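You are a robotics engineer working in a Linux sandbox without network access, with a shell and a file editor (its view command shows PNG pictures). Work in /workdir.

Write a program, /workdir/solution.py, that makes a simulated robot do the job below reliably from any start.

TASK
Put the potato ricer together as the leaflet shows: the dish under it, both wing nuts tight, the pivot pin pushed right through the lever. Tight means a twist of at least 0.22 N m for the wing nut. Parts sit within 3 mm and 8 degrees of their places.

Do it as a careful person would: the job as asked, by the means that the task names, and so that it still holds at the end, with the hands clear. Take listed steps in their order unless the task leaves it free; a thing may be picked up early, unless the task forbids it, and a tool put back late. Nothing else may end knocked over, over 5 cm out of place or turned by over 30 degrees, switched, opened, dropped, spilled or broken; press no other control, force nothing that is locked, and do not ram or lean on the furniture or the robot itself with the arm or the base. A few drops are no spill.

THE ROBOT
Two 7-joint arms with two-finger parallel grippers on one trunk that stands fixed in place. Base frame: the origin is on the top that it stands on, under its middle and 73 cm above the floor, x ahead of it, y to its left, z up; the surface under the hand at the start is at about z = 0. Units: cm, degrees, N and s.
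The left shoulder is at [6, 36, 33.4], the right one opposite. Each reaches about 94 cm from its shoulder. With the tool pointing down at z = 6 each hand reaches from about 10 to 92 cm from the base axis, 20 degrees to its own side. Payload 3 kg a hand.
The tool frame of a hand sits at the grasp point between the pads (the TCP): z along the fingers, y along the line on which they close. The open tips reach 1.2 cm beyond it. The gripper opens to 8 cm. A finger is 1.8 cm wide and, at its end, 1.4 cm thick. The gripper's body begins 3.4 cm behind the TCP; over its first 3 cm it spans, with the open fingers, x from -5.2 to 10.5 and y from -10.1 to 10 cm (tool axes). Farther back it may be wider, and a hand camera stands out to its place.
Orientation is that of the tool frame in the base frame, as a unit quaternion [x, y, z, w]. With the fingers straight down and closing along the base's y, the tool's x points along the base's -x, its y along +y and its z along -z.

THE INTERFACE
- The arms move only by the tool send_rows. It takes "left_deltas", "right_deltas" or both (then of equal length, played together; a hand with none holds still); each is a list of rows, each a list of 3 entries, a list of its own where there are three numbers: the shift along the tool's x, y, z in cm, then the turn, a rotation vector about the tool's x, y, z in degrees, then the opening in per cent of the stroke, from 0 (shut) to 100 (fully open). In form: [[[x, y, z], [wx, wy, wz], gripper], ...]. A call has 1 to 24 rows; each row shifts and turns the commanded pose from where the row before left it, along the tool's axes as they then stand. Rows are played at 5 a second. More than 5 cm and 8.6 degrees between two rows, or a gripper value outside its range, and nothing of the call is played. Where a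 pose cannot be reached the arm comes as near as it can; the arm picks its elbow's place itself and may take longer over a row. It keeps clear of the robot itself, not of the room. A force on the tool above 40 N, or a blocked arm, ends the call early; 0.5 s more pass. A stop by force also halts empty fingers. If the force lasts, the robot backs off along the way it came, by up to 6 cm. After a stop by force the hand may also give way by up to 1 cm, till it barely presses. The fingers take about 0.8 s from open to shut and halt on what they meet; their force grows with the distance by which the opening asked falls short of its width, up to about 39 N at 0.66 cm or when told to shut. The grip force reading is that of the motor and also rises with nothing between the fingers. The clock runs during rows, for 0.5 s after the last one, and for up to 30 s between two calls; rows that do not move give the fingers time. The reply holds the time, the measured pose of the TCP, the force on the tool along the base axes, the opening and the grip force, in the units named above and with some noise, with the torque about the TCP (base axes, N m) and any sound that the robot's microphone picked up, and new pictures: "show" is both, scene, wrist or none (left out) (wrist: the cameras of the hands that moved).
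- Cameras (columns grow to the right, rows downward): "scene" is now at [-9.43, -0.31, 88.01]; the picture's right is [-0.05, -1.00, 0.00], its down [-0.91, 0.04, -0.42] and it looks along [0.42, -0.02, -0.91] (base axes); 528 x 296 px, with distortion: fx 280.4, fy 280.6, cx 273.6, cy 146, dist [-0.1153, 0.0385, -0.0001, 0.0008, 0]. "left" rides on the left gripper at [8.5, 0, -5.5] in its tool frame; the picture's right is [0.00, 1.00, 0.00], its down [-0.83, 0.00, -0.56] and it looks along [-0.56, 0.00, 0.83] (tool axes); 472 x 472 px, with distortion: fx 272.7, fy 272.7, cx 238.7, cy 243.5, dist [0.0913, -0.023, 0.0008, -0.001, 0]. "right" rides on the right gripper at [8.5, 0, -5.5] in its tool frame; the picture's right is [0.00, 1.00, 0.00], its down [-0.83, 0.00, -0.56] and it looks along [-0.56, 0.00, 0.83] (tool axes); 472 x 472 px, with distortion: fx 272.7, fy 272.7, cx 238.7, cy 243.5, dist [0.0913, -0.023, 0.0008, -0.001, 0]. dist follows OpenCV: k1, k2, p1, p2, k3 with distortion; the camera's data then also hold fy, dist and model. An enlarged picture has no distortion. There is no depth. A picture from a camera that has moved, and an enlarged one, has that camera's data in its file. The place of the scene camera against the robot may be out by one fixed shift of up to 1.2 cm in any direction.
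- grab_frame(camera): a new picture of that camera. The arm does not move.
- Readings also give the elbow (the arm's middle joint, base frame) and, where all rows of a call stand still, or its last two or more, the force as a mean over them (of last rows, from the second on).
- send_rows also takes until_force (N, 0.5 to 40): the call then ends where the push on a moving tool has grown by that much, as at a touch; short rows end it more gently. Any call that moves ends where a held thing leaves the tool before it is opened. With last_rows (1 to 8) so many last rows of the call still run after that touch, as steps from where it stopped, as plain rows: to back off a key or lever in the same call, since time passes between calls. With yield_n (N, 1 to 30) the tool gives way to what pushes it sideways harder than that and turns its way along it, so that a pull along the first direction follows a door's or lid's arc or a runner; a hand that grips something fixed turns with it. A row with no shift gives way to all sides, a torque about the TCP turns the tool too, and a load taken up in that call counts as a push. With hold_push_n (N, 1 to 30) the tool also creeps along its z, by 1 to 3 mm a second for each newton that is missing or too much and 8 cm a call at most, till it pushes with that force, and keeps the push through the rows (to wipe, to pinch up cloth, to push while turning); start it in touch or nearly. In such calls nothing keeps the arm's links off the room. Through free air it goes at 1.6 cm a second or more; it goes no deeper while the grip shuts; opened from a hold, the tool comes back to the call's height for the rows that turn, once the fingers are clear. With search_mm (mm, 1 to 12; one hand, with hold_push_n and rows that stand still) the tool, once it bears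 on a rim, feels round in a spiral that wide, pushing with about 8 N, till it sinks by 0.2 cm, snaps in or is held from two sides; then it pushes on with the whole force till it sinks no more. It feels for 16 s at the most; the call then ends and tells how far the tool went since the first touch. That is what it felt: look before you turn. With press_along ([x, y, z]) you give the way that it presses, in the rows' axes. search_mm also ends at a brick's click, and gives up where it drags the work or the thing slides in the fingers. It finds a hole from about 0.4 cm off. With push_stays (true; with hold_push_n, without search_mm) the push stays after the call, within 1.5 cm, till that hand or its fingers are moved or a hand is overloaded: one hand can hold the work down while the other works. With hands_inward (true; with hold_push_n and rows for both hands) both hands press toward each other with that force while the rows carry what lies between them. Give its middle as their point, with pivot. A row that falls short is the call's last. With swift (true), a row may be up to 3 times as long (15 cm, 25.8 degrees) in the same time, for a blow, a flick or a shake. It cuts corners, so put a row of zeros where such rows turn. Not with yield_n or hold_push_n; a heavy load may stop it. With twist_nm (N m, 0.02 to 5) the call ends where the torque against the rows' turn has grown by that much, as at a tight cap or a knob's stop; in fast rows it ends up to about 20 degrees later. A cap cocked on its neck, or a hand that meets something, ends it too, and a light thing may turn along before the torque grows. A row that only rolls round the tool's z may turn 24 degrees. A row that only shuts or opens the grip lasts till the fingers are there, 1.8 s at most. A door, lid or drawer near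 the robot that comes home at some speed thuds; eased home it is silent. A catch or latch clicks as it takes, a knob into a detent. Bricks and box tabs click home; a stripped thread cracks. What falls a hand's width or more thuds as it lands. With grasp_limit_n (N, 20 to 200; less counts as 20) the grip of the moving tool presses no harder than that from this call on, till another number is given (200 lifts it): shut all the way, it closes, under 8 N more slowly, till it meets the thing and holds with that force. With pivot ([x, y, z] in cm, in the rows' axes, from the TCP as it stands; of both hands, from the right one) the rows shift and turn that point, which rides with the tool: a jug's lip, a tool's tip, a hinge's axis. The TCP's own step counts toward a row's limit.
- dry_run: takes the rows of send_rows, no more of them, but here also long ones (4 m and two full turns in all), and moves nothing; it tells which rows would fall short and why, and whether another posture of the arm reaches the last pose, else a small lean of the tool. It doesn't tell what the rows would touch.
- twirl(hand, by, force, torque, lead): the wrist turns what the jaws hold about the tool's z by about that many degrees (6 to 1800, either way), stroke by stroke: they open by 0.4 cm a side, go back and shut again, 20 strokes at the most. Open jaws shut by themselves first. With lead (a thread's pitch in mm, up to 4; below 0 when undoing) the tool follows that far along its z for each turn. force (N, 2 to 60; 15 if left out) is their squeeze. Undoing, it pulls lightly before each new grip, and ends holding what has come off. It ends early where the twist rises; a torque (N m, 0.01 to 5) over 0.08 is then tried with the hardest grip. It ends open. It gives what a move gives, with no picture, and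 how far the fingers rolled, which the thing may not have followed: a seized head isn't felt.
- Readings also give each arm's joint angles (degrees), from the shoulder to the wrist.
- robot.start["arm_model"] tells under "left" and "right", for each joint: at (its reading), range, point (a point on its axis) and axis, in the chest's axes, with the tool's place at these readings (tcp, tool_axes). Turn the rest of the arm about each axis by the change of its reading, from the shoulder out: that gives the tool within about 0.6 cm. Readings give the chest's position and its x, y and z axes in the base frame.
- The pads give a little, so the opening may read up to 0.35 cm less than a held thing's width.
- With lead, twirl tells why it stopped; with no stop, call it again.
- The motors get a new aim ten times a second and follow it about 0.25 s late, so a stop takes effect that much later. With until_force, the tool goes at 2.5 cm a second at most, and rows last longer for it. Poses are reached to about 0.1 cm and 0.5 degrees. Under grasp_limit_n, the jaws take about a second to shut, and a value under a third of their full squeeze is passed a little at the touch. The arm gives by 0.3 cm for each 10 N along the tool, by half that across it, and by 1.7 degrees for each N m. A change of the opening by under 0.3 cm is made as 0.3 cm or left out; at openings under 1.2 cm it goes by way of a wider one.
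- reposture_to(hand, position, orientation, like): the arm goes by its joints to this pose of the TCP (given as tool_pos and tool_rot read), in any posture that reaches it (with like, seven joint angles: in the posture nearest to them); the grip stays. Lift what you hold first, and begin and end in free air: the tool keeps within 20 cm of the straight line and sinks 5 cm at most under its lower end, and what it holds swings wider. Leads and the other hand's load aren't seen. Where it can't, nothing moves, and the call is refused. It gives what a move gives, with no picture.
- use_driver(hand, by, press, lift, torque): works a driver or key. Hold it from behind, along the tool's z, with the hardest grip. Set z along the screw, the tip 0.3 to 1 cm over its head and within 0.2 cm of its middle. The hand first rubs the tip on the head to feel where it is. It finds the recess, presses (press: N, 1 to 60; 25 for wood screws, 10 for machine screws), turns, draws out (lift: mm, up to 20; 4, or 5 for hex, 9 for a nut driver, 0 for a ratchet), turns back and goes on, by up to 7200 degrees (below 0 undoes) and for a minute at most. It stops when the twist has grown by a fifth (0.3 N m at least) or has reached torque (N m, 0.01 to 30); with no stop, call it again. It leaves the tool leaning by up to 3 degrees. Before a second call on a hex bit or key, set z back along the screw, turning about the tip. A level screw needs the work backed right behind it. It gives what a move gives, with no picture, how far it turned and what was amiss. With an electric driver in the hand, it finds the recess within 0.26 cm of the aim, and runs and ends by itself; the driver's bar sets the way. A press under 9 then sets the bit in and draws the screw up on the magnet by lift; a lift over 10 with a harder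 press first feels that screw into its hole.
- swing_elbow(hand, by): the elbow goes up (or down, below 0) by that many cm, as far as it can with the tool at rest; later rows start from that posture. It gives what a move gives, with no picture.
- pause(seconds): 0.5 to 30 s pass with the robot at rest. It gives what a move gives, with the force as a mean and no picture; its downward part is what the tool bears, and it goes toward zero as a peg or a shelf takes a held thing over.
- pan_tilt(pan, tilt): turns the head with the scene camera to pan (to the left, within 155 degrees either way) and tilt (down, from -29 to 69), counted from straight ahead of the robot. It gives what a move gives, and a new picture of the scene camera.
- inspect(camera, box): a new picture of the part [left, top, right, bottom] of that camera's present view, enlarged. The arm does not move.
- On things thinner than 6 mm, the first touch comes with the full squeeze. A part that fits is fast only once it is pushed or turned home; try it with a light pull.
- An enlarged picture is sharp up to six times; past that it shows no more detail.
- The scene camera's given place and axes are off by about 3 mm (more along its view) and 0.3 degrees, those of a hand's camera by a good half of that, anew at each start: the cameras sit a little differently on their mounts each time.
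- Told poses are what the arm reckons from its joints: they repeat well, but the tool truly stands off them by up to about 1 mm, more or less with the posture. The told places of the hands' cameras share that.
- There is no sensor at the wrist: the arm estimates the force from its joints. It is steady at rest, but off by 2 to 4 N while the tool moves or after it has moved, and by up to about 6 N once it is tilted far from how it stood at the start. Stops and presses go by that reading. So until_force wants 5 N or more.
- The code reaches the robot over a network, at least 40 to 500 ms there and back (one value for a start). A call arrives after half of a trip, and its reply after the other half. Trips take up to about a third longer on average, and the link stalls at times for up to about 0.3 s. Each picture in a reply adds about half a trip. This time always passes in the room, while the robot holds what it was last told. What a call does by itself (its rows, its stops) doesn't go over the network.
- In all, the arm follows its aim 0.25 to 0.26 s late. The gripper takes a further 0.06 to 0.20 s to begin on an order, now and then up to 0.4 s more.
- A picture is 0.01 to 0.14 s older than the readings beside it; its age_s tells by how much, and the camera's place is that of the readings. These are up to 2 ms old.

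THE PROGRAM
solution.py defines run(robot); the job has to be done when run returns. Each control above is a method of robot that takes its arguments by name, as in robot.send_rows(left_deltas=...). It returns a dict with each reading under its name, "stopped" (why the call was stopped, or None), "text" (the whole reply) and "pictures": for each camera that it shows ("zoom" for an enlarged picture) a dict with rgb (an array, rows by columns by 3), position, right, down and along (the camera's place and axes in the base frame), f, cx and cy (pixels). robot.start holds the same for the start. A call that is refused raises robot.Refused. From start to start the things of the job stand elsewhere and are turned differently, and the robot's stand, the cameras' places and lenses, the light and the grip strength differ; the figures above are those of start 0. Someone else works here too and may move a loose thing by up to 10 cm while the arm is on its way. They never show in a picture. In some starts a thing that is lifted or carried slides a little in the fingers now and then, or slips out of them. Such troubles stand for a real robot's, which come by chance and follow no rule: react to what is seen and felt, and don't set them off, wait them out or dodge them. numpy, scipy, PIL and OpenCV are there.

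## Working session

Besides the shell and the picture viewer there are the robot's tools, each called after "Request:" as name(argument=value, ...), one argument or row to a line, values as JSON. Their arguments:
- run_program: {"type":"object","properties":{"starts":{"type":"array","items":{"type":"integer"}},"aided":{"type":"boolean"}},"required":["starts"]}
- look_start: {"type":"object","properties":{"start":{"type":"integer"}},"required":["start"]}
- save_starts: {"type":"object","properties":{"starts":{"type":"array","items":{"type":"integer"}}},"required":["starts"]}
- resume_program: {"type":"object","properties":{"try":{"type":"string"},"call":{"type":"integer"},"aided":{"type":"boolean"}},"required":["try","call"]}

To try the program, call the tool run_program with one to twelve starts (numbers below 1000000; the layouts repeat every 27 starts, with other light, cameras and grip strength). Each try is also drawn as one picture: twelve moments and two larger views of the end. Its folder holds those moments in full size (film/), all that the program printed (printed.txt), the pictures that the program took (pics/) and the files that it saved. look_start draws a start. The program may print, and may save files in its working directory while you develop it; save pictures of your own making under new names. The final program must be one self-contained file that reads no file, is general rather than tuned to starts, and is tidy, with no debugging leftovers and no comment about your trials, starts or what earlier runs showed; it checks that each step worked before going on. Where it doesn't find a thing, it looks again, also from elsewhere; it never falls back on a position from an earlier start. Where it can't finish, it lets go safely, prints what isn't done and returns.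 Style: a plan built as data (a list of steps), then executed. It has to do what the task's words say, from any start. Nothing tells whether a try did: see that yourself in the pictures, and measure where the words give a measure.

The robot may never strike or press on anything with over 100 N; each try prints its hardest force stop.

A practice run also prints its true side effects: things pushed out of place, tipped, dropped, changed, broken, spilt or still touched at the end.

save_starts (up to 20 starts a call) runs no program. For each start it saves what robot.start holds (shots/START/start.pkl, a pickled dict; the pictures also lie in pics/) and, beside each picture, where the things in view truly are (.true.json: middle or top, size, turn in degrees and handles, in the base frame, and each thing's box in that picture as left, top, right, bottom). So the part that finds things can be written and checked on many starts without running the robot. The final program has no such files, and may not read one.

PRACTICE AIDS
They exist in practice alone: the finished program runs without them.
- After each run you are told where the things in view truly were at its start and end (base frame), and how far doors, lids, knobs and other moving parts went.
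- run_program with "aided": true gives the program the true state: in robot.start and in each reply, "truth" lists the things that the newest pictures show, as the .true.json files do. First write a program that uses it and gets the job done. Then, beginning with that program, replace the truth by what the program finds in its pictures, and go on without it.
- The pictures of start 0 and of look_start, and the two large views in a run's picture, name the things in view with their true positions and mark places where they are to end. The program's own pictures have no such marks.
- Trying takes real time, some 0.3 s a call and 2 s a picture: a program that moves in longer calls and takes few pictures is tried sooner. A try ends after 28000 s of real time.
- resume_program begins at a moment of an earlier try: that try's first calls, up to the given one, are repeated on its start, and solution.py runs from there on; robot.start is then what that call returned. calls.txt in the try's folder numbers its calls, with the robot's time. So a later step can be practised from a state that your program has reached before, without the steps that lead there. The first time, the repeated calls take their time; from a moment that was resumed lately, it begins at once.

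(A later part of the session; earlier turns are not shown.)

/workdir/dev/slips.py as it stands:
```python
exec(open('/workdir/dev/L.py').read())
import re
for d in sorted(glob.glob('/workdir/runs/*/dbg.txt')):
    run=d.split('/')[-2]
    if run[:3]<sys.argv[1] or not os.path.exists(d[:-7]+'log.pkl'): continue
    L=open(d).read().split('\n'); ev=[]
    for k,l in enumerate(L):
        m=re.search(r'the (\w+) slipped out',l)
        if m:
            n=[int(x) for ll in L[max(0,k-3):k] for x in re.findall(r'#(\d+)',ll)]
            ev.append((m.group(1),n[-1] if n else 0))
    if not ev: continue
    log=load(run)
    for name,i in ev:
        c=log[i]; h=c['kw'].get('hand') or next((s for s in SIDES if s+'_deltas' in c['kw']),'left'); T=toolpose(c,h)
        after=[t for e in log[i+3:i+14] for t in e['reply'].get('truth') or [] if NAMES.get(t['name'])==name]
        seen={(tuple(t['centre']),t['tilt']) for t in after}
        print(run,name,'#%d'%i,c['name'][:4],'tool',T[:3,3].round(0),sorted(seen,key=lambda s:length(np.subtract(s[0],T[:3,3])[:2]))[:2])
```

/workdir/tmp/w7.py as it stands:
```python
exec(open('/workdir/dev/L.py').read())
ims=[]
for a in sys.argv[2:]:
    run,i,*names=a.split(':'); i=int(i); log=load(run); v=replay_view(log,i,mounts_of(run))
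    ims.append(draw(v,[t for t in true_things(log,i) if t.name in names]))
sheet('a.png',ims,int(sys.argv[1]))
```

```bash
cd /workdir && timeout 550 python3 dev/slips.py 020 | cut -c1-150
```

```text
022_start14 cradle #194 send tool [45. 60. 21.] [((40.1, 58.6, 0.5), 0)]
022_start14 plunger #285 send tool [60.  0. 20.] [((60.0, -0.1, 5.5), 0)]
022_start6 cradle #51 send tool [34. -2.  8.] [((38.7, -1.2, 0.5), 0)]
024_start6 cradle #70 send tool [34. -2.  8.] [((38.4, -1.3, 0.5), 0)]
025_start14 spacer #139 send tool [31. 58. 17.] [((24.2, 59.5, 1.1), 90), ((12.2, 63.5, 2.8), 0)]
025_start6 cradle #73 send tool [34. -2.  8.] [((38.4, -0.7, 0.5), 0)]
031_start65 spacer #137 send tool [15. 66. 15.] [((16.6, 62.2, 1.1), 90), ((28.5, 68.0, 22.6), 0)]
031_start76 sieve #209 send tool [ 39. -20.  13.] [((39.1, -19.3, 1.0), 0)]
032_start50 cradle #86 send tool [31. -2.  8.] [((35.4, -3.1, 0.5), 0)]
032_start50 cradle #131 send tool [39. 18.  3.] [((40.0, 22.0, 0.5), 0)]
032_start50 cradle #152 send tool [39. 18.  8.] [((40.4, 22.6, 0.5), 0)]
032_start50 cradle #170 send tool [42. 26. 11.] [((41.3, 21.8, 0.5), 0)]
032_start50 cradle #188 send tool [40. 18.  8.] [((42.3, 22.1, 0.5), 0)]
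032_start50 cradle #206 send tool [44. 26.  8.] [((42.8, 21.2, 0.5), 0)]
032_start50 cradle #224 send tool [44. 25.  8.] []
032_start57 cradle #69 send tool [ 37. -11.   8.] [((31.7, -9.7, 0.5), 0)]
032_start88 plunger #232 send tool [ 42. -33.  23.] [((42.0, -33.1, 5.5), 0)]
032_start88 lever #492 send tool [ 34. -56.  13.] [((33.7, -55.2, 0.9), 0)]
032_start93 nut #399 send tool [18. 69. 18.] [((13.9, 69.1, 1.0), 0), ((18.6, 11.6, 17.8), 0)]
033_start50 cradle #70 send tool [39. 11. 27.] [((54.6, 17.8, 0.5), 0)]
034_start50 cradle #151 send tool [40. -2.  8.] [((40.8, 4.4, 0.5), 0)]
035_start28 nut #434 repo tool [ 39. -44.  27.] [((39.5, -44.4, 1.0), 0)]
035_start31 cradle #218 send tool [32. 12. 22.] [((27.8, 11.8, 15.0), 9)]
035_start35 cradle #185 send tool [39. 60. 10.] [((36.5, 57.5, 0.5), 0)]
035_start35 nut #424 repo tool [43. 60. 26.] [((43.1, 60.4, 1.0), 0), ((26.3, 7.5, 17.8), 0)]
035_start37 plunger #212 send tool [ 41. -33.  18.] [((41.4, -33.3, 5.5), 0)]
035_start37 plunger #233 send tool [ 41. -33.  23.] [((41.6, -33.5, 5.5), 0)]
035_start50 bridge #288 send tool [46. 15. 17.] [((45.7, 15.8, 2.4), 0)]
038_start51 dish #184 send tool [29. 26. 13.] [((26.2, 22.4, 2.2), 0)]
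038_start51 dish #208 send tool [29. 26. 13.] [((26.5, 22.5, 2.2), 0)]
038_start52 lever #73 send tool [ 50. -10.  15.] [((49.7, -9.9, 0.9), 0)]
038_start52 spacer #289 send tool [32. 56. 25.] [((39.2, 44.3, 2.3), 119), ((7.9, 63.2, 2.8), 0)]
038_start53 nut #312 send tool [29. 20. 25.] [((29.2, 20.3, 1.0), 0), ((45.9, -45.5, 1.0), 0)]
038_start53 nut #444 repo tool [ 37. -16.  27.] [((39.1, -30.9, 0.8), 124), ((27.2, 8.1, 17.8), 0)]
039_start53 nut #100 send tool [ 39. -23.  13.] [((27.8, -12.5, 0.8), 124), ((27.2, 8.1, 17.8), 0)]
041_start58 bridge #95 send tool [ 50. -11.   5.] [((49.9, -14.2, 2.4), 0)]
041_start60 cradle #73 repo tool [41.  4. 26.] [((37.8, 0.1, 0.5), 0)]
041_start60 lever #558 send tool [ 31. -61.  25.] [((30.7, -61.0, 0.9), 0)]
041_start62 lever #548 send tool [44. -7.  9.] [((44.2, -6.0, 0.9), 0)]
041_start69 barrel #251 send tool [43. 28. 25.] [((33.7, 40.6, 3.6), 90)]
041_start69 barrel #272 send tool [36. 41. 20.] [((36.4, 40.7, 3.0), 180)]
041_start79 sieve #206 send tool [33. 36. 25.] [((43.0, 52.5, 1.0), 180)]
```

```bash
cd /workdir && python3 tmp/w7.py 3 041_start79:196 041_start79:201 041_start79:220 041_start79:223 041_start79:230 041_start79:247 && cat dev/src/e_view.py
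```

```text
# ---------------------------------------------------------------- pictures

class View:
    """A picture, its camera, and what of the robot stands in its way."""

    def __init__(self, picture, pose=None, balls=np.zeros((0, 4)), hand=()):
        self.rgb = picture["rgb"].astype(np.float32)
        axes = np.array([picture[key] for key in ("right", "down", "along")]).T
        self.pose = frame(picture["position"], axes) if pose is None else pose
        self.focus = np.array([picture["f"], picture.get("fy", picture["f"])])
        self.centre = np.array([picture["cx"], picture["cy"]])
        self.distortion = picture.get("dist")
        self.size = np.array(self.rgb.shape[1::-1])
        self.blank = self.rgb.max(-1) < 0
        self.balls, self.hand = balls, hand
        self.extent, self.maps = None, {}

    @property
    def eye(self):
        return self.pose[:3, 3]

    def scale(self, point):
        """Pixels to the cm at a point."""
        return self.focus[0] / max(1.0, (point - self.eye) @ self.pose[:3, 2])

    def project(self, points):
        local = (points - self.eye) @ self.pose[:3, :3]
        slopes = local[..., :2] / np.maximum(local[..., 2:], 1e-3)
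        if self.distortion is not None:
            square = np.minimum((slopes ** 2).sum(-1, keepdims=True), 2.5)
            slopes = slopes * (1 + self.distortion[0] * square + self.distortion[1] * square ** 2)
        return self.centre + self.focus * slopes

    def read(self, image, pixels):
        """The values of a map of this picture at the nearest pixels."""
        pixels = np.rint(pixels).astype(int).clip(0, self.size - 1)
        return image[pixels[..., 1], pixels[..., 0]]

    def sample(self, pixels):
        pixels = pixels.astype(np.float32)
        return cv2.remap(self.rgb, pixels[..., 0], pixels[..., 1], cv2.INTER_LINEAR, borderMode=cv2.BORDER_REPLICATE)

    def shows(self, points, things=()):
        """Which points lie in the picture, with neither the robot nor one of the things before them."""
        pixels = self.project(points)
        seen = ((pixels >= 3) & (pixels <= self.size - 4)).all(-1) & ~self.read(self.blank, pixels)
        rays = self.eye - points
        for x, y, z, radius in self.balls:
            share = ((((x, y, z) - points) * rays).sum(-1) / (rays ** 2).sum(-1)).clip(0, 1)
            seen &= length(points + share[:, None] * rays - (x, y, z)) > radius
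        seen &= ~touches(self.hand, points, rays, 0)
        for thing in things:
            seen &= ~touches(thing.model.shapes, carry(inverse(thing.pose), points), rays @ thing.pose[:3, :3], -0.02)
        return seen

    def open(self):
        """The pixels through which the table is not hidden by the robot."""
        if "open" not in self.maps:
            pixels = grid(*(np.arange(0, size, 4) + 1.5 for size in self.size[::-1]))[:, ::-1]
            seen = self.shows(self.on_table(pixels)).reshape(len(range(0, self.size[1], 4)), -1)
            self.maps["open"] = seen.repeat(4, 0).repeat(4, 1)[:self.size[1], :self.size[0]]
        return self.maps["open"]

    def on_table(self, pixels):
        rays = np.c_[(pixels - self.centre) / self.focus, np.ones(len(pixels))] @ self.pose[:3, :3].T
        return self.eye + rays * (self.eye[2] / np.maximum(-rays[:, 2:], 1e-3))

    def grain(self, blur):
        """The direction of the edge at each pixel as a complex number of twice its angle, near 0 where there is none."""
        blur = max(0.8, round(2 * blur) / 2)
        if blur not in self.maps:
            width = min(2.5, 0.5 + 0.4 * blur)
            smooth = cv2.GaussianBlur(self.rgb, (0, 0), width)
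            slope = cv2.Sobel(smooth, cv2.CV_32F, 1, 0) + 1j * cv2.Sobel(smooth, cv2.CV_32F, 0, 1)
            steep = np.sqrt((np.abs(slope) ** 2).sum(-1)) + 1e-3
            ridge = (steep - 0.8 * cv2.GaussianBlur(steep, (0, 0), 3.5 * width)).clip(0) ** 2
            floor = (1.2 * np.median(steep[~self.blank][::7]) + 8 / width) ** 2
            grain = (slope ** 2).sum(-1) / steep ** 2 * ridge / (ridge + floor) * ~self.blank
            grain = cv2.GaussianBlur(grain.real, (0, 0), 0.6 * blur) + 1j * cv2.GaussianBlur(grain.imag, (0, 0), 0.6 * blur)
            self.maps[blur] = grain / np.hypot(np.abs(grain), 0.45 * width / blur)
        return self.maps[blur]

    def paint(self, name):
        """Which pixels could be of this colour or pattern."""
        if name not in self.maps:
            red, green, blue = np.moveaxis(np.log(cv2.GaussianBlur(self.rgb, (0, 0), 1) + 10), -1, 0)
            scale = np.clip(self.scale(self.on_table(self.size[None] / 2)[0]), 3, 100)
            coarse = cv2.resize(self.rgb.max(-1).clip(0, 255).astype(np.uint8), None, fx=1 / scale, fy=1 / scale)
            usual = cv2.resize(cv2.medianBlur(coarse, 13), tuple(self.size)) if self.extent else np.percentile(coarse, 65)
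            bright = np.maximum(red, blue) - np.log(usual + 10.0)
            grey = (np.abs(red - green - 0.05) < 0.25) & (np.abs(blue - green + 0.2) < 0.28)
            grain = self.grain(1)
            busy = cv2.blur(np.abs(grain), (int(7 * scale),) * 2)
            local = cv2.blur(np.dstack([np.abs(grain), grain.real, grain.imag]), (int(1.5 * scale),) * 2)
            self.maps.update(red=red - green > 0.5, blue=blue - red > 0.05, black=grey & (bright < -0.55),
                             brass=(blue - green < -0.7) & (red - green < 0.5), grey=grey, print=grey & (busy > 0.12),
                             holes=local[..., 0] - length(local[..., 1:]) > 0.15)
        return self.maps[name]

    def covered(self, things, grow):
        """The pixels taken up by things, and those within grow cm of them."""
        mask = np.zeros(self.blank.shape, np.uint8)
        for thing in things:
            width = 1 + int(2 * grow * self.scale(thing.pose[:3, 3]))
            for shape in thing.model.shapes:
                pixels = self.project(carry(thing.pose @ shape.pose, shape.edges(1e3 * Z, 0.7)[:, :3]))
                hull = cv2.convexHull(pixels.clip(-5e3, 5e3).round().astype(np.int32))
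                cv2.fillConvexPoly(mask, hull, 1)
                cv2.polylines(mask, [hull], True, 1, width)
        return mask > 0


def plan_view(tiles, low, high, scale):
    """Pictures taken from one place, joined into one that looks straight down on the table from there."""
    eye = tiles[0].eye
    columns, rows = np.arange(high[1], low[1], -1 / scale), np.arange(high[0], low[0], -1 / scale)
    view = View(dict(rgb=np.zeros((len(rows), len(columns), 3)), position=eye, right=-Y, down=-X, along=-Z,
                     f=scale * eye[2], cx=(high[1] - eye[1]) * scale, cy=(high[0] - eye[0]) * scale),
                balls=tiles[0].balls, hand=tiles[0].hand)
    weights = np.zeros(view.blank.shape, np.float32)
    for tile in tiles:
        tile_lens, own_lens = (np.array([[each.focus[0], 0, each.centre[0]], [0, each.focus[1], each.centre[1]], Z])
                               for each in (tile, view))
        warp = tile_lens @ tile.pose[:3, :3].T @ view.pose[:3, :3] @ np.linalg.inv(own_lens)
        pixels = grid(*(np.arange(size) for size in tile.blank.shape)).reshape(*tile.blank.shape, 2)
        ramp = np.minimum(pixels, np.array(tile.blank.shape) - 1 - pixels).min(-1).clip(0, 25).astype(np.float32)
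        rgb, weight = (cv2.warpPerspective(image, warp, tuple(view.size), flags=cv2.INTER_LINEAR | cv2.WARP_INVERSE_MAP)
                       for image in (tile.rgb, ramp))
        shared = (weights > 0) & (weight > 0)
        if shared.sum() > 200:
            rgb *= np.median(view.rgb[shared] / weights[shared, None] / (rgb[shared] + 0.5), axis=0)
        view.rgb += weight[..., None] * rgb
        weights += weight
    view.extent = tuple(zip(low, high))
    view.rgb /= np.maximum(weights, 1e-6)[..., None]
    view.blank = cv2.dilate(np.uint8(weights == 0), np.ones((7, 7))) > 0
    return view


# ---------------------------------------------------------------- fitting a part to a picture

class Outline:
    """The edges of a thing that a picture can show."""

    def __init__(self, view, thing, others=(), spacing=5):
        self.view = view
        self.scale = view.scale(carry(thing.pose, thing.model.middle))
        points, directions = thing.model.edges(carry(inverse(thing.pose), view.eye), max(0.1, spacing / self.scale))
        seen = view.shows(carry(thing.pose, points), [each for each in others if each is not thing])
        self.points, self.directions = points[seen], directions[seen]
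        self.share = seen.sum() / max(1, len(seen))

    def project(self, pose):
        """Pixels, unit normals and weights of the edge points; edges that run along the view count little."""
        pixels = self.view.project(carry(pose, self.points))
        along = (self.view.project(carry(pose, self.points + 0.01 * self.directions)) - pixels) / 0.01
        return pixels, unit(along)[:, ::-1] * (1, -1), np.minimum(1, length(along) / self.scale)

    def agreement(self, pose, blur=1.0, shifts=np.zeros((1, 3))):
        """How well the picture's edges follow the outline, from 0 to 1, for each shift of the pose."""
        _, normals, weights = self.project(pose)
        pixels = self.view.project(carry(pose, self.points) + shifts[:, None])
        found = self.view.read(self.view.grain(blur), pixels)
        return (found @ (weights * (normals[:, 0] - 1j * normals[:, 1]) ** 2)).real / max(weights.sum(), 1e-6)

    def search(self, pose, reach):
        """The best pose within a reach along the part's x, y and z and in degrees about its z."""
        arc = np.radians(length(self.points[:, :2]).max())
        reach = np.multiply(reach, (1, 1, 1, arc))
        while True:
            step = max(reach.max() / 7, 1.2 / self.scale)
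            *offsets, arcs = [step * np.arange(-count, count + 1) for count in np.round(reach / step)]
            shifts = grid(*offsets) @ pose[:3, :3].T
            turned = [pose @ turn(Z, yaw) for yaw in arcs / arc]
            scores = np.array([self.agreement(each, 0.7 * step * self.scale, shifts) for each in turned])
            which, where = np.unravel_index(scores.argmax(), scores.shape)
            pose = frame(shifts[where]) @ turned[which]
            if step < max(0.08, 2.5 / self.scale):
                return pose
            reach = np.minimum(reach, 1.5 * step)

    def crossings(self, pose, stride):
        """Where the picture has edges across each edge point, in cm, and how clear they are."""
        pixels, normals, weights = self.project(pose)
        across = np.arange(-9, 10)[:, None] * stride * self.scale * normals[:, None]
        profile = sum(self.view.sample(pixels[:, None] + across + side * normals[:, None, ::-1] * (1, -1))
                      for side in (-2, -1, 0, 1, 2)) / 5
        slope = length(profile[:, 2:] - profile[:, :-2])
        before, here, after = slope[:, :-2], slope[:, 1:-1], slope[:, 2:]
        places = np.arange(-7, 8) + ((after - before) / np.maximum(4 * here - 2 * before - 2 * after, 1e-6)).clip(-0.5, 0.5)
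        floor = 3 * np.percentile(slope, 25) + 2
        clear = here ** 2 / (here ** 2 + floor ** 2) * np.sqrt(here / (here.max(1, keepdims=True) + 1e-6))
        rates = np.array([((self.view.project(carry(pose @ twist(0.01 * step), self.points)) - pixels) * normals).sum(1)
                          for step in np.eye(6)]).T / 0.01 / self.scale
        return places * stride, clear * ((here >= before) & (here > after)), weights, rates

    def refine(self, pose, expected, doubt):
        """The pose that fits best, given the standard deviations of the expected one."""
        stride = max(0.018, 0.7 / self.scale)
        prior = np.diag(1 / np.square(doubt))
        for widths in ((5, 4, 3, 3), (3, 2.5, 2, 2, 1.6, 1.6)):
            places, clear, weights, rates = self.crossings(pose, stride)
            offset, step = untwist(inverse(expected) @ pose), np.zeros(6)
            for width in widths:
                votes = clear * np.exp(-0.5 * ((places - (rates @ step)[:, None]) / (width * stride)) ** 2)
                total = votes.sum(1) + 1e-9
                trust = weights * total / (total + 0.15) * 15 / len(weights) / (1.5 * stride) ** 2
                information = rates.T @ (trust[:, None] * rates)
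                step = np.linalg.solve(information + prior,
                                       rates.T @ (trust * (votes * places).sum(1) / total) - prior @ offset)
            pose = pose @ twist(step)
        return pose
```

View /workdir/tmp/a.png

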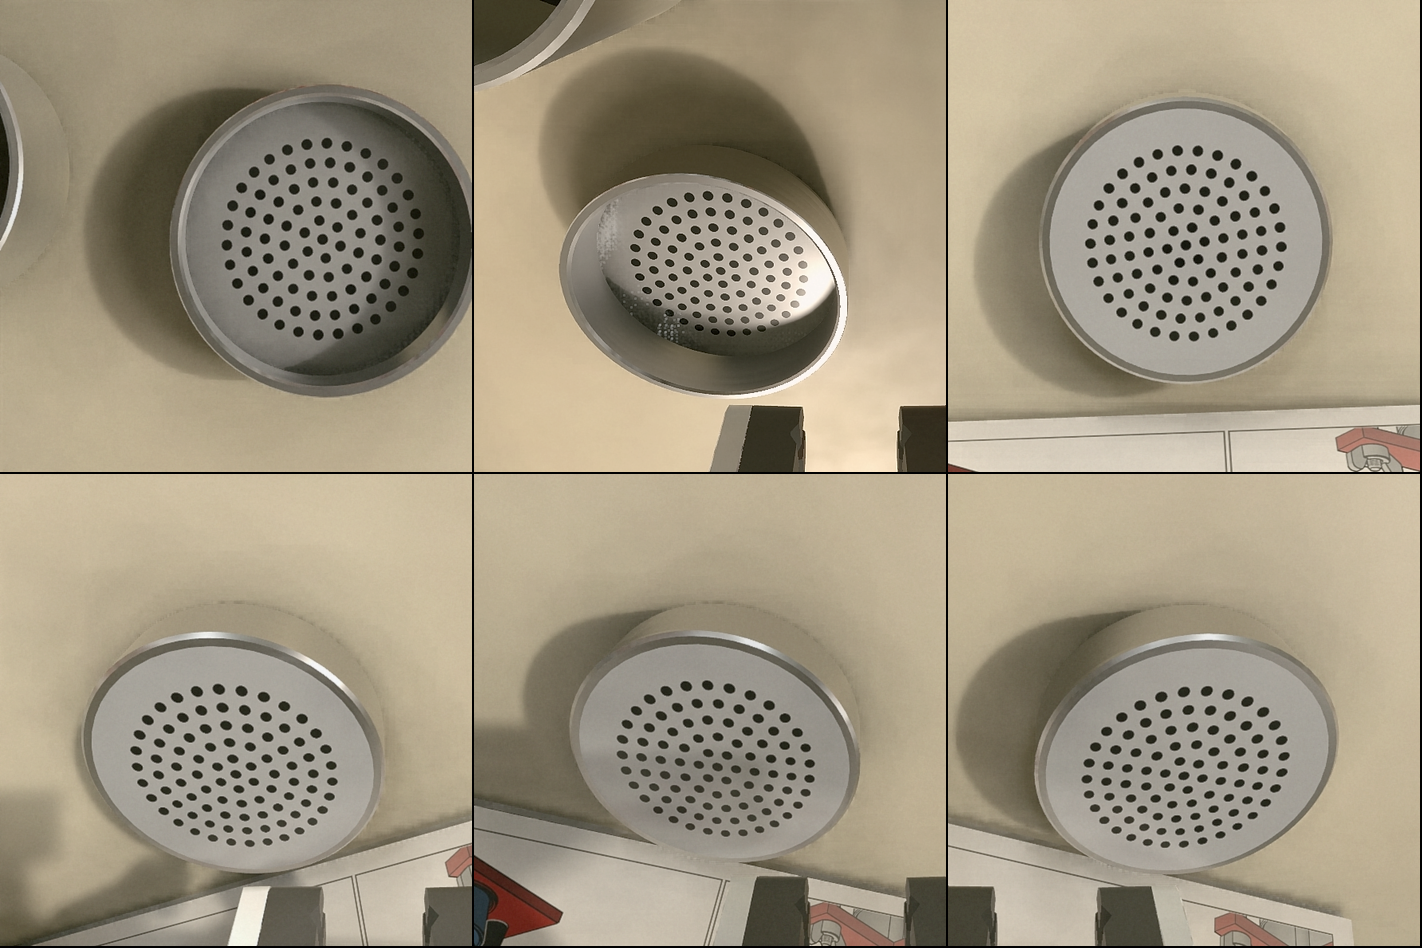

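```bash
cd /workdir && grep -B3 "close properly" runs/0[34]*/dbg.txt | grep -E "grip|there|While" | cut -c1-170; grep -h "^grip cradle" runs/0[34]*/dbg.txt | awk '{print $3}' | sort -n | tr '\n' ' '; echo; sed -n 1,105p dev/src/c_arm.py | grep -n -A12 "HAND_BOXES\|def finger_boxes" | head -60
```

```text
runs/032_start32/dbg.txt-grip cradle 1.98 0.1
runs/032_start32/dbg.txt:While trying to slide the cradle down the posts: the fingers did not close properly on the cradle.
runs/032_start32/dbg.txt-grip lever 2.38 28.3
runs/032_start32/dbg.txt:While trying to line up the eye of the lever: the fingers did not close properly on the lever.
runs/032_start32/dbg.txt-grip lever 2.35 28.2
runs/032_start32/dbg.txt:While trying to line up the eye of the lever: the fingers did not close properly on the lever.
runs/032_start32/dbg.txt-grip lever 2.38 28.2
runs/032_start32/dbg.txt:While trying to line up the eye of the lever: the fingers did not close properly on the lever.
runs/032_start32/dbg.txt-grip lever 2.35 28.2
runs/032_start32/dbg.txt:While trying to line up the eye of the lever: the fingers did not close properly on the lever.
runs/032_start32/dbg.txt-grip lever 2.35 27.8
runs/032_start32/dbg.txt:While trying to line up the eye of the lever: the fingers did not close properly on the lever.
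runs/032_start32/dbg.txt-grip lever 2.35 28.1
runs/032_start32/dbg.txt:While trying to line up the eye of the lever: the fingers did not close properly on the lever.
runs/032_start32/dbg.txt-grip lever 2.38 28.3
runs/032_start32/dbg.txt:While trying to line up the eye of the lever: the fingers did not close properly on the lever.
runs/033_start50/dbg.txt-grip cradle 0.0 16.4
runs/034_start50/dbg.txt-grip cradle 1.27 24.3
runs/035_start32/dbg.txt-there cradle [ 0.07 -0.04  0.18  0.05  0.7  -0.17] 0.75 #162 cpu 82
runs/035_start32/dbg.txt-grip cradle 1.45 28.2
runs/035_start32/dbg.txt:While trying to slide the cradle down the posts: the fingers did not close properly on the cradle.
runs/038_start51/dbg.txt-there cradle [0.03 0.04 0.18 0.43 0.47 0.08] 0.78 #296 cpu 109
runs/038_start51/dbg.txt-grip cradle 1.45 33.0
runs/038_start51/dbg.txt:While trying to slide the cradle down the posts: the fingers did not close properly on the cradle.
runs/039_start53/dbg.txt-there nut [-0.    0.01 -0.02  1.38  0.12  0.4 ] 0.7 #65 cpu 55
runs/039_start53/dbg.txt-grip nut 1.69 38.4
runs/039_start53/dbg.txt:While trying to put on the second wing nut: the fingers did not close properly on the nut.
0.0 0.68 0.68 0.68 0.69 0.7 0.7 0.7 0.7 0.7 0.7 0.7 0.71 0.71 0.71 0.71 0.72 0.72 0.72 0.72 0.72 0.72 0.73 0.73 0.73 0.73 0.73 0.73 0.74 0.74 0.74 0.74 0.75 0.75 0.75 0.75 0.75 0.75 0.75 0.75 0.75 0.75 0.75 0.75 0.76 0.76 0.76 1.27 1.35 1.35 1.36 1.38 1.38 1.39 1.4 1.4 1.4 1.44 1.44 1.44 1.44 1.45 1.45 1.45 1.45 1.45 1.45 1.45 1.45 1.46 1.46 1.47 1.48 1.98 2.65 2.65 4.9 5.05 
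27:HAND_BOXES = [((-2.1, 2.1), (-10.2, 10.2), (-5, -3.4)), ((-3.2, 3.2), (-10.3, 10.3), (-10.5, -5)),
28-              ((-5.3, 0), (-1.8, 1.8), (-8, -4.3)), ((7.6, 10.9), (-1.5, 1.5), (-8.2, -4.7)),
29-              ((3, 8.5), (-1.2, 1.2), (-10, -6.3)), ((-4.5, 4.5), (-4.5, 4.5), (-17, -10.5)),
30-              ((-2.5, 2.5), (-10, 10), (-15.7, -11.3))]
31-FINGER_BOXES = [(0.95, 1.45, (-0.7, 1.2)), (1.05, 2.0, (-1.5, -0.7)), (1.1, 2.7, (-3.4, -1.5))]
32-
33-# Balls that the robot keeps its arms out of: round the head, and round the feet of the arms.
34-KEEP_OUT = np.array([(-10, 0, 88, 12), (6, -36, 10, 10.5), (6, 36, 10, 10.5)])
35-
36-# The mast of the head, facing ahead, and the feet of the arms.
37-FIXTURES = Model(
38-    [Tube(0, 4.8, 0, 3.2, None), Tube(0, 3.7, 3.2, 8.6, None), block((-10.5, 7.3), (-2.5, 2.5), (8.6, 10.8)),
39-     block((-1.6, 1.6), (-1.6, 1.6), (0, 55), pose=shift(-0.3, 0, 10.6) @ turn(Y, -9))]
--
45:def finger_boxes(opening):
46-    return [((-half, half), sorted((side * opening / 2, side * (opening / 2 + thick))), zs)
47-            for side in (-1, 1) for half, thick, zs in FINGER_BOXES]
48-
49-
50-def link_frames(joints):
51-    """Origins and axes of the seven links of a right arm; the last is the tool frame."""
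52-    axes = list(itertools.accumulate(
53-        (rotation(axis, joints[..., index]) for index, axis in enumerate((Z, Y, Z, Y, Z, Y, Z))), np.matmul))
54-    elbow = SHOULDER + axes[2] @ UPPER_ARM
55-    wrist = elbow + axes[3] @ FOREARM
56-    shoulder = np.broadcast_to(SHOULDER, elbow.shape)
57-    return [shoulder, shoulder, elbow, elbow, wrist, wrist, wrist + axes[5] @ WRIST], axes
```

```bash
cd /workdir && cat dev/src/a_geometry.py | sed -n 1,265p
```

```text
"""Assemble the potato ricer. Lengths are in cm, angles in degrees, poses are 4 x 4 matrices."""
import contextlib
import copy
import functools
import itertools
from collections import namedtuple

import cv2
import numpy as np
from scipy.spatial import cKDTree
from scipy.spatial.transform import Rotation

X, Y, Z = np.eye(3)


class Trouble(Exception):
    """A step did not go as planned."""


class Slip(Trouble):
    """A part has left the fingers."""


class NoRoom(Trouble):
    """No way was found that keeps the wanted distance from everything."""


class Refusal(Trouble):
    """The robot has refused a call."""


# ---------------------------------------------------------------- poses

def rotation(axis, degrees):
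    """Rotation matrices about one axis, for an angle or an array of angles."""
    angle = np.radians(degrees)[..., None, None]
    cross = np.cross(np.eye(3), axis)
    return np.eye(3) + np.sin(angle) * cross + (1 - np.cos(angle)) * (cross @ cross)


def frame(position=(0, 0, 0), axes=np.eye(3)):
    pose = np.eye(4)
    pose[:3, :3], pose[:3, 3] = axes, position
    return pose


def shift(x=0.0, y=0.0, z=0.0):
    return frame((x, y, z))


def turn(axis, degrees):
    return frame(axes=rotation(axis, degrees))


def flat(x, y, yaw=0.0, z=0.0):
    """An upright pose."""
    return frame((x, y, z), rotation(Z, yaw))


def twist(step):
    """The pose for a shift and a rotation vector."""
    return frame(step[:3], Rotation.from_rotvec(step[3:], degrees=True).as_matrix())


def untwist(pose):
    return np.r_[pose[:3, 3], Rotation.from_matrix(pose[:3, :3]).as_rotvec(degrees=True)]


def inverse(pose):
    return frame(-pose[:3, :3].T @ pose[:3, 3], pose[:3, :3].T)


def carry(pose, points):
    return points @ pose[:3, :3].T + pose[:3, 3]


def yaw_of(pose):
    return np.degrees(np.arctan2(pose[1, 0], pose[0, 0]))


def level(pose):
    """The upright pose on the table that lies under a pose."""
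    return flat(pose[0, 3], pose[1, 3], yaw_of(pose))


def tilt_of(pose):
    return np.degrees(np.arccos(np.clip(pose[2, 2], -1, 1)))


def length(vectors):
    return np.linalg.norm(vectors, axis=-1)


def unit(vectors):
    return vectors / np.maximum(length(vectors), 1e-9)[..., None]


def apart(first, second):
    """Distance and angle between two poses."""
    step = untwist(inverse(first) @ second)
    return length(step[:3]), length(step[3:])


def between(first, second, share):
    return first @ twist(untwist(inverse(first) @ second) * share)


def spaced(low, high, step):
    """The middles of equal pieces, each no longer than step."""
    count = max(1, int(np.ceil(abs(high - low) / step)))
    return low + (np.arange(count) + 0.5) * (high - low) / count


def grid(*ranges):
    return np.stack(np.meshgrid(*ranges, indexing="ij"), -1).reshape(-1, len(ranges))


def segment(start, end, step):
    """Points along a straight edge, each with the edge's direction."""
    start, end = np.asarray(start, float), np.asarray(end, float)
    size = max(length(end - start), 1e-9)
    points = start + spaced(0, size, step)[:, None] * (end - start) / size
    return np.hstack([points, np.broadcast_to((end - start) / size, points.shape)])


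def circle(radius, height, step):
    angle = spaced(0, 2 * np.pi, min(step / radius, 0.5))
    cos, sin, zero = np.cos(angle), np.sin(angle), 0 * angle
    return np.stack([radius * cos, radius * sin, zero + height, -sin, cos, zero], -1)


def clip_rays(start, way, normals, limits):
    """The stretch of each ray start + t * way, t in 0..1, that lies behind all the planes."""
    rate = way @ normals.T
    rate = np.where(np.abs(rate) < 1e-9, 1e-9, rate)
    cut = (limits - start @ normals.T) / rate
    return (np.where(rate < 0, cut, 0).max(-1).clip(0), np.where(rate > 0, cut, 1).min(-1).clip(None, 1))


# ---------------------------------------------------------------- shapes

class Prism:
    """A convex outline, counter-clockwise, drawn out along z."""

    def __init__(self, outline, bottom, top, paint, pose=np.eye(4)):
        self.corners = np.array(outline, float)
        self.bottom, self.top, self.paint, self.pose = bottom, top, paint, pose
        sides = unit(np.roll(self.corners, -1, 0) - self.corners)
        walls = np.c_[sides[:, 1], -sides[:, 0], 0 * sides[:, 0]]
        self.normals = np.vstack([walls, Z, -Z])
        self.limits = np.r_[(walls[:, :2] * self.corners).sum(1), top, -bottom]

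    def edges(self, eye, step):
        found = []
        for (x, y), (u, v) in zip(self.corners, np.roll(self.corners, -1, 0)):
            found += [segment((x, y, z), (u, v, z), step) for z in (self.bottom, self.top)]
            found.append(segment((x, y, self.bottom), (x, y, self.top), step))
        return np.vstack(found)

    def hit(self, start, way, grow):
        first, last = clip_rays(start, way, self.normals, self.limits + grow)
        return first <= last

    def skin(self, step):
        low, high = self.corners.min(0), self.corners.max(0)
        cap = grid(spaced(low[0], high[0], step), spaced(low[1], high[1], step), [self.top])
        rim = self.edges(None, step)[:, :3]
        rim = rim[rim[:, 2] == self.top]
        walls = [rim - Z * drop for drop in spaced(0, self.top - self.bottom, step)]
        return np.vstack([cap[self.hit(cap, 0 * cap, 0.01)], rim] + walls)


class Tube:
    """A cylinder about z, hollow if it has an inner radius, widening by flare for each cm up."""

    def __init__(self, inner, outer, bottom, top, paint, pose=np.eye(4), flare=0.0):
        self.inner, self.outer, self.bottom, self.top = inner, outer, bottom, top
        self.paint, self.pose, self.flare = paint, pose, flare

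    def widening(self, z):
        return self.flare * (z - self.bottom)

    def edges(self, eye, step):
        found = [circle(radius + self.widening(z), z, step)
                 for radius in {self.inner, self.outer} - {0} for z in (self.bottom, self.top)]
        share = (self.outer + self.widening(eye[2])) / max(length(eye[:2]), 1e-6)
        for side in (-1, 1) if abs(share) < 1 else ():
            angle = np.arctan2(eye[1], eye[0]) + side * np.arccos(share)
            ray = np.array([np.cos(angle), np.sin(angle), 0])
            ends = [ray * (self.outer + self.widening(z)) + Z * z for z in (self.bottom, self.top)]
            found.append(segment(*ends, step))
        return np.vstack(found)

    def hit(self, start, way, grow):
        first, last = clip_rays(start, way, np.array([Z, -Z]), np.array([self.top, -self.bottom]) + grow)
        nearest = -(start * way)[:, :2].sum(1) / np.maximum((way[:, :2] ** 2).sum(1), 1e-9)
        points = start + np.array([first, last, np.clip(nearest, first, last)])[..., None] * way
        radius = length(points[..., :2]) - self.widening(points[..., 2])
        return ((first <= last) & (radius.min(0) <= self.outer + grow)
                & (radius.max(0) >= (self.inner - grow if self.inner else 0)))

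    def skin(self, step):
        rings = [(self.outer + self.widening(z), z) for z in spaced(self.bottom, self.top, step)]
        rings += [(radius + self.widening(self.top), self.top) for radius in spaced(self.inner, self.outer, step)]
        return np.vstack([circle(radius, z, step)[:, :3] for radius, z in rings])


def block(xs, ys, zs, paint=None, pose=np.eye(4)):
    return Prism([(xs[0], ys[0]), (xs[1], ys[0]), (xs[1], ys[1]), (xs[0], ys[1])], *zs, paint, pose)


def octagon(width, bottom, top, paint, pose=np.eye(4)):
    angle = np.radians(22.5 + 45 * np.arange(8))
    return Prism(np.c_[np.cos(angle), np.sin(angle)] * width / 2 / np.cos(angle[0]), bottom, top, paint, pose)


def touches(shapes, start, way, grow):
    """Which of the rays start + t * way, t in 0..1, meet one of the shapes, grown by grow."""
    met = np.zeros(len(start), bool)
    for shape in shapes:
        met |= shape.hit(carry(inverse(shape.pose), start), way @ shape.pose[:3, :3], grow)
    return met


class Model:
    """The shapes of a part in its own frame, and the rims of its holes as (radius, pose)."""

    def __init__(self, shapes, holes=(), symmetry=1):
        self.shapes, self.holes, self.symmetry = shapes, holes, symmetry
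        skins = [carry(shape.pose, shape.skin(0.7)) for shape in shapes]
        self.cloud = np.vstack(skins)
        self.paints = np.repeat([shape.paint for shape in shapes], [len(skin) for skin in skins])
        self.low, self.high = self.cloud.min(0), self.cloud.max(0)
        self.middle = (self.low + self.high) / 2
        self.radius = length(self.cloud[:, :2]).max()
        around = grid(*[spaced(-self.radius - 2, self.radius + 2, max(0.7, self.radius / 8))] * 2, [0])
        gaps = cKDTree(self.cloud * (1, 1, 0)).query(around)[0]
        self.surroundings = around[(gaps > 1.2) & (gaps < 2.2)]

    def moved(self, pose, symmetry=1):
        """The same part, described in another frame."""
        shapes = [copy.copy(shape) for shape in self.shapes]
        for shape in shapes:
            shape.pose = pose @ shape.pose
        return Model(shapes, [(radius, pose @ rim) for radius, rim in self.holes], symmetry)

    def edges(self, eye, step):
        """Points and directions of the edges that can be seen from eye."""
        found = [(pose, circle(radius, 0, step), ()) for radius, pose in self.holes]
        found += [(shape.pose, shape.edges(carry(inverse(shape.pose), eye), step),
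                   [other for other in self.shapes if other is not shape]) for shape in self.shapes]
        points, directions = [], []
        for pose, edge, others in found:
            where = carry(pose, edge[:, :3])
            bare = ~touches(others, where, 0 * where, 0.015)
            points.append(where[bare])
            directions.append(edge[bare, 3:] @ pose[:3, :3].T)
        points, directions = np.vstack(points), np.vstack(directions)
        seen = ~touches(self.shapes, points, eye - points, -0.02)
        return points[seen], directions[seen]


def joined(models, symmetry=1):
    return Model([shape for model in models for shape in model.shapes],
                 [hole for model in models for hole in model.holes], symmetry)
```

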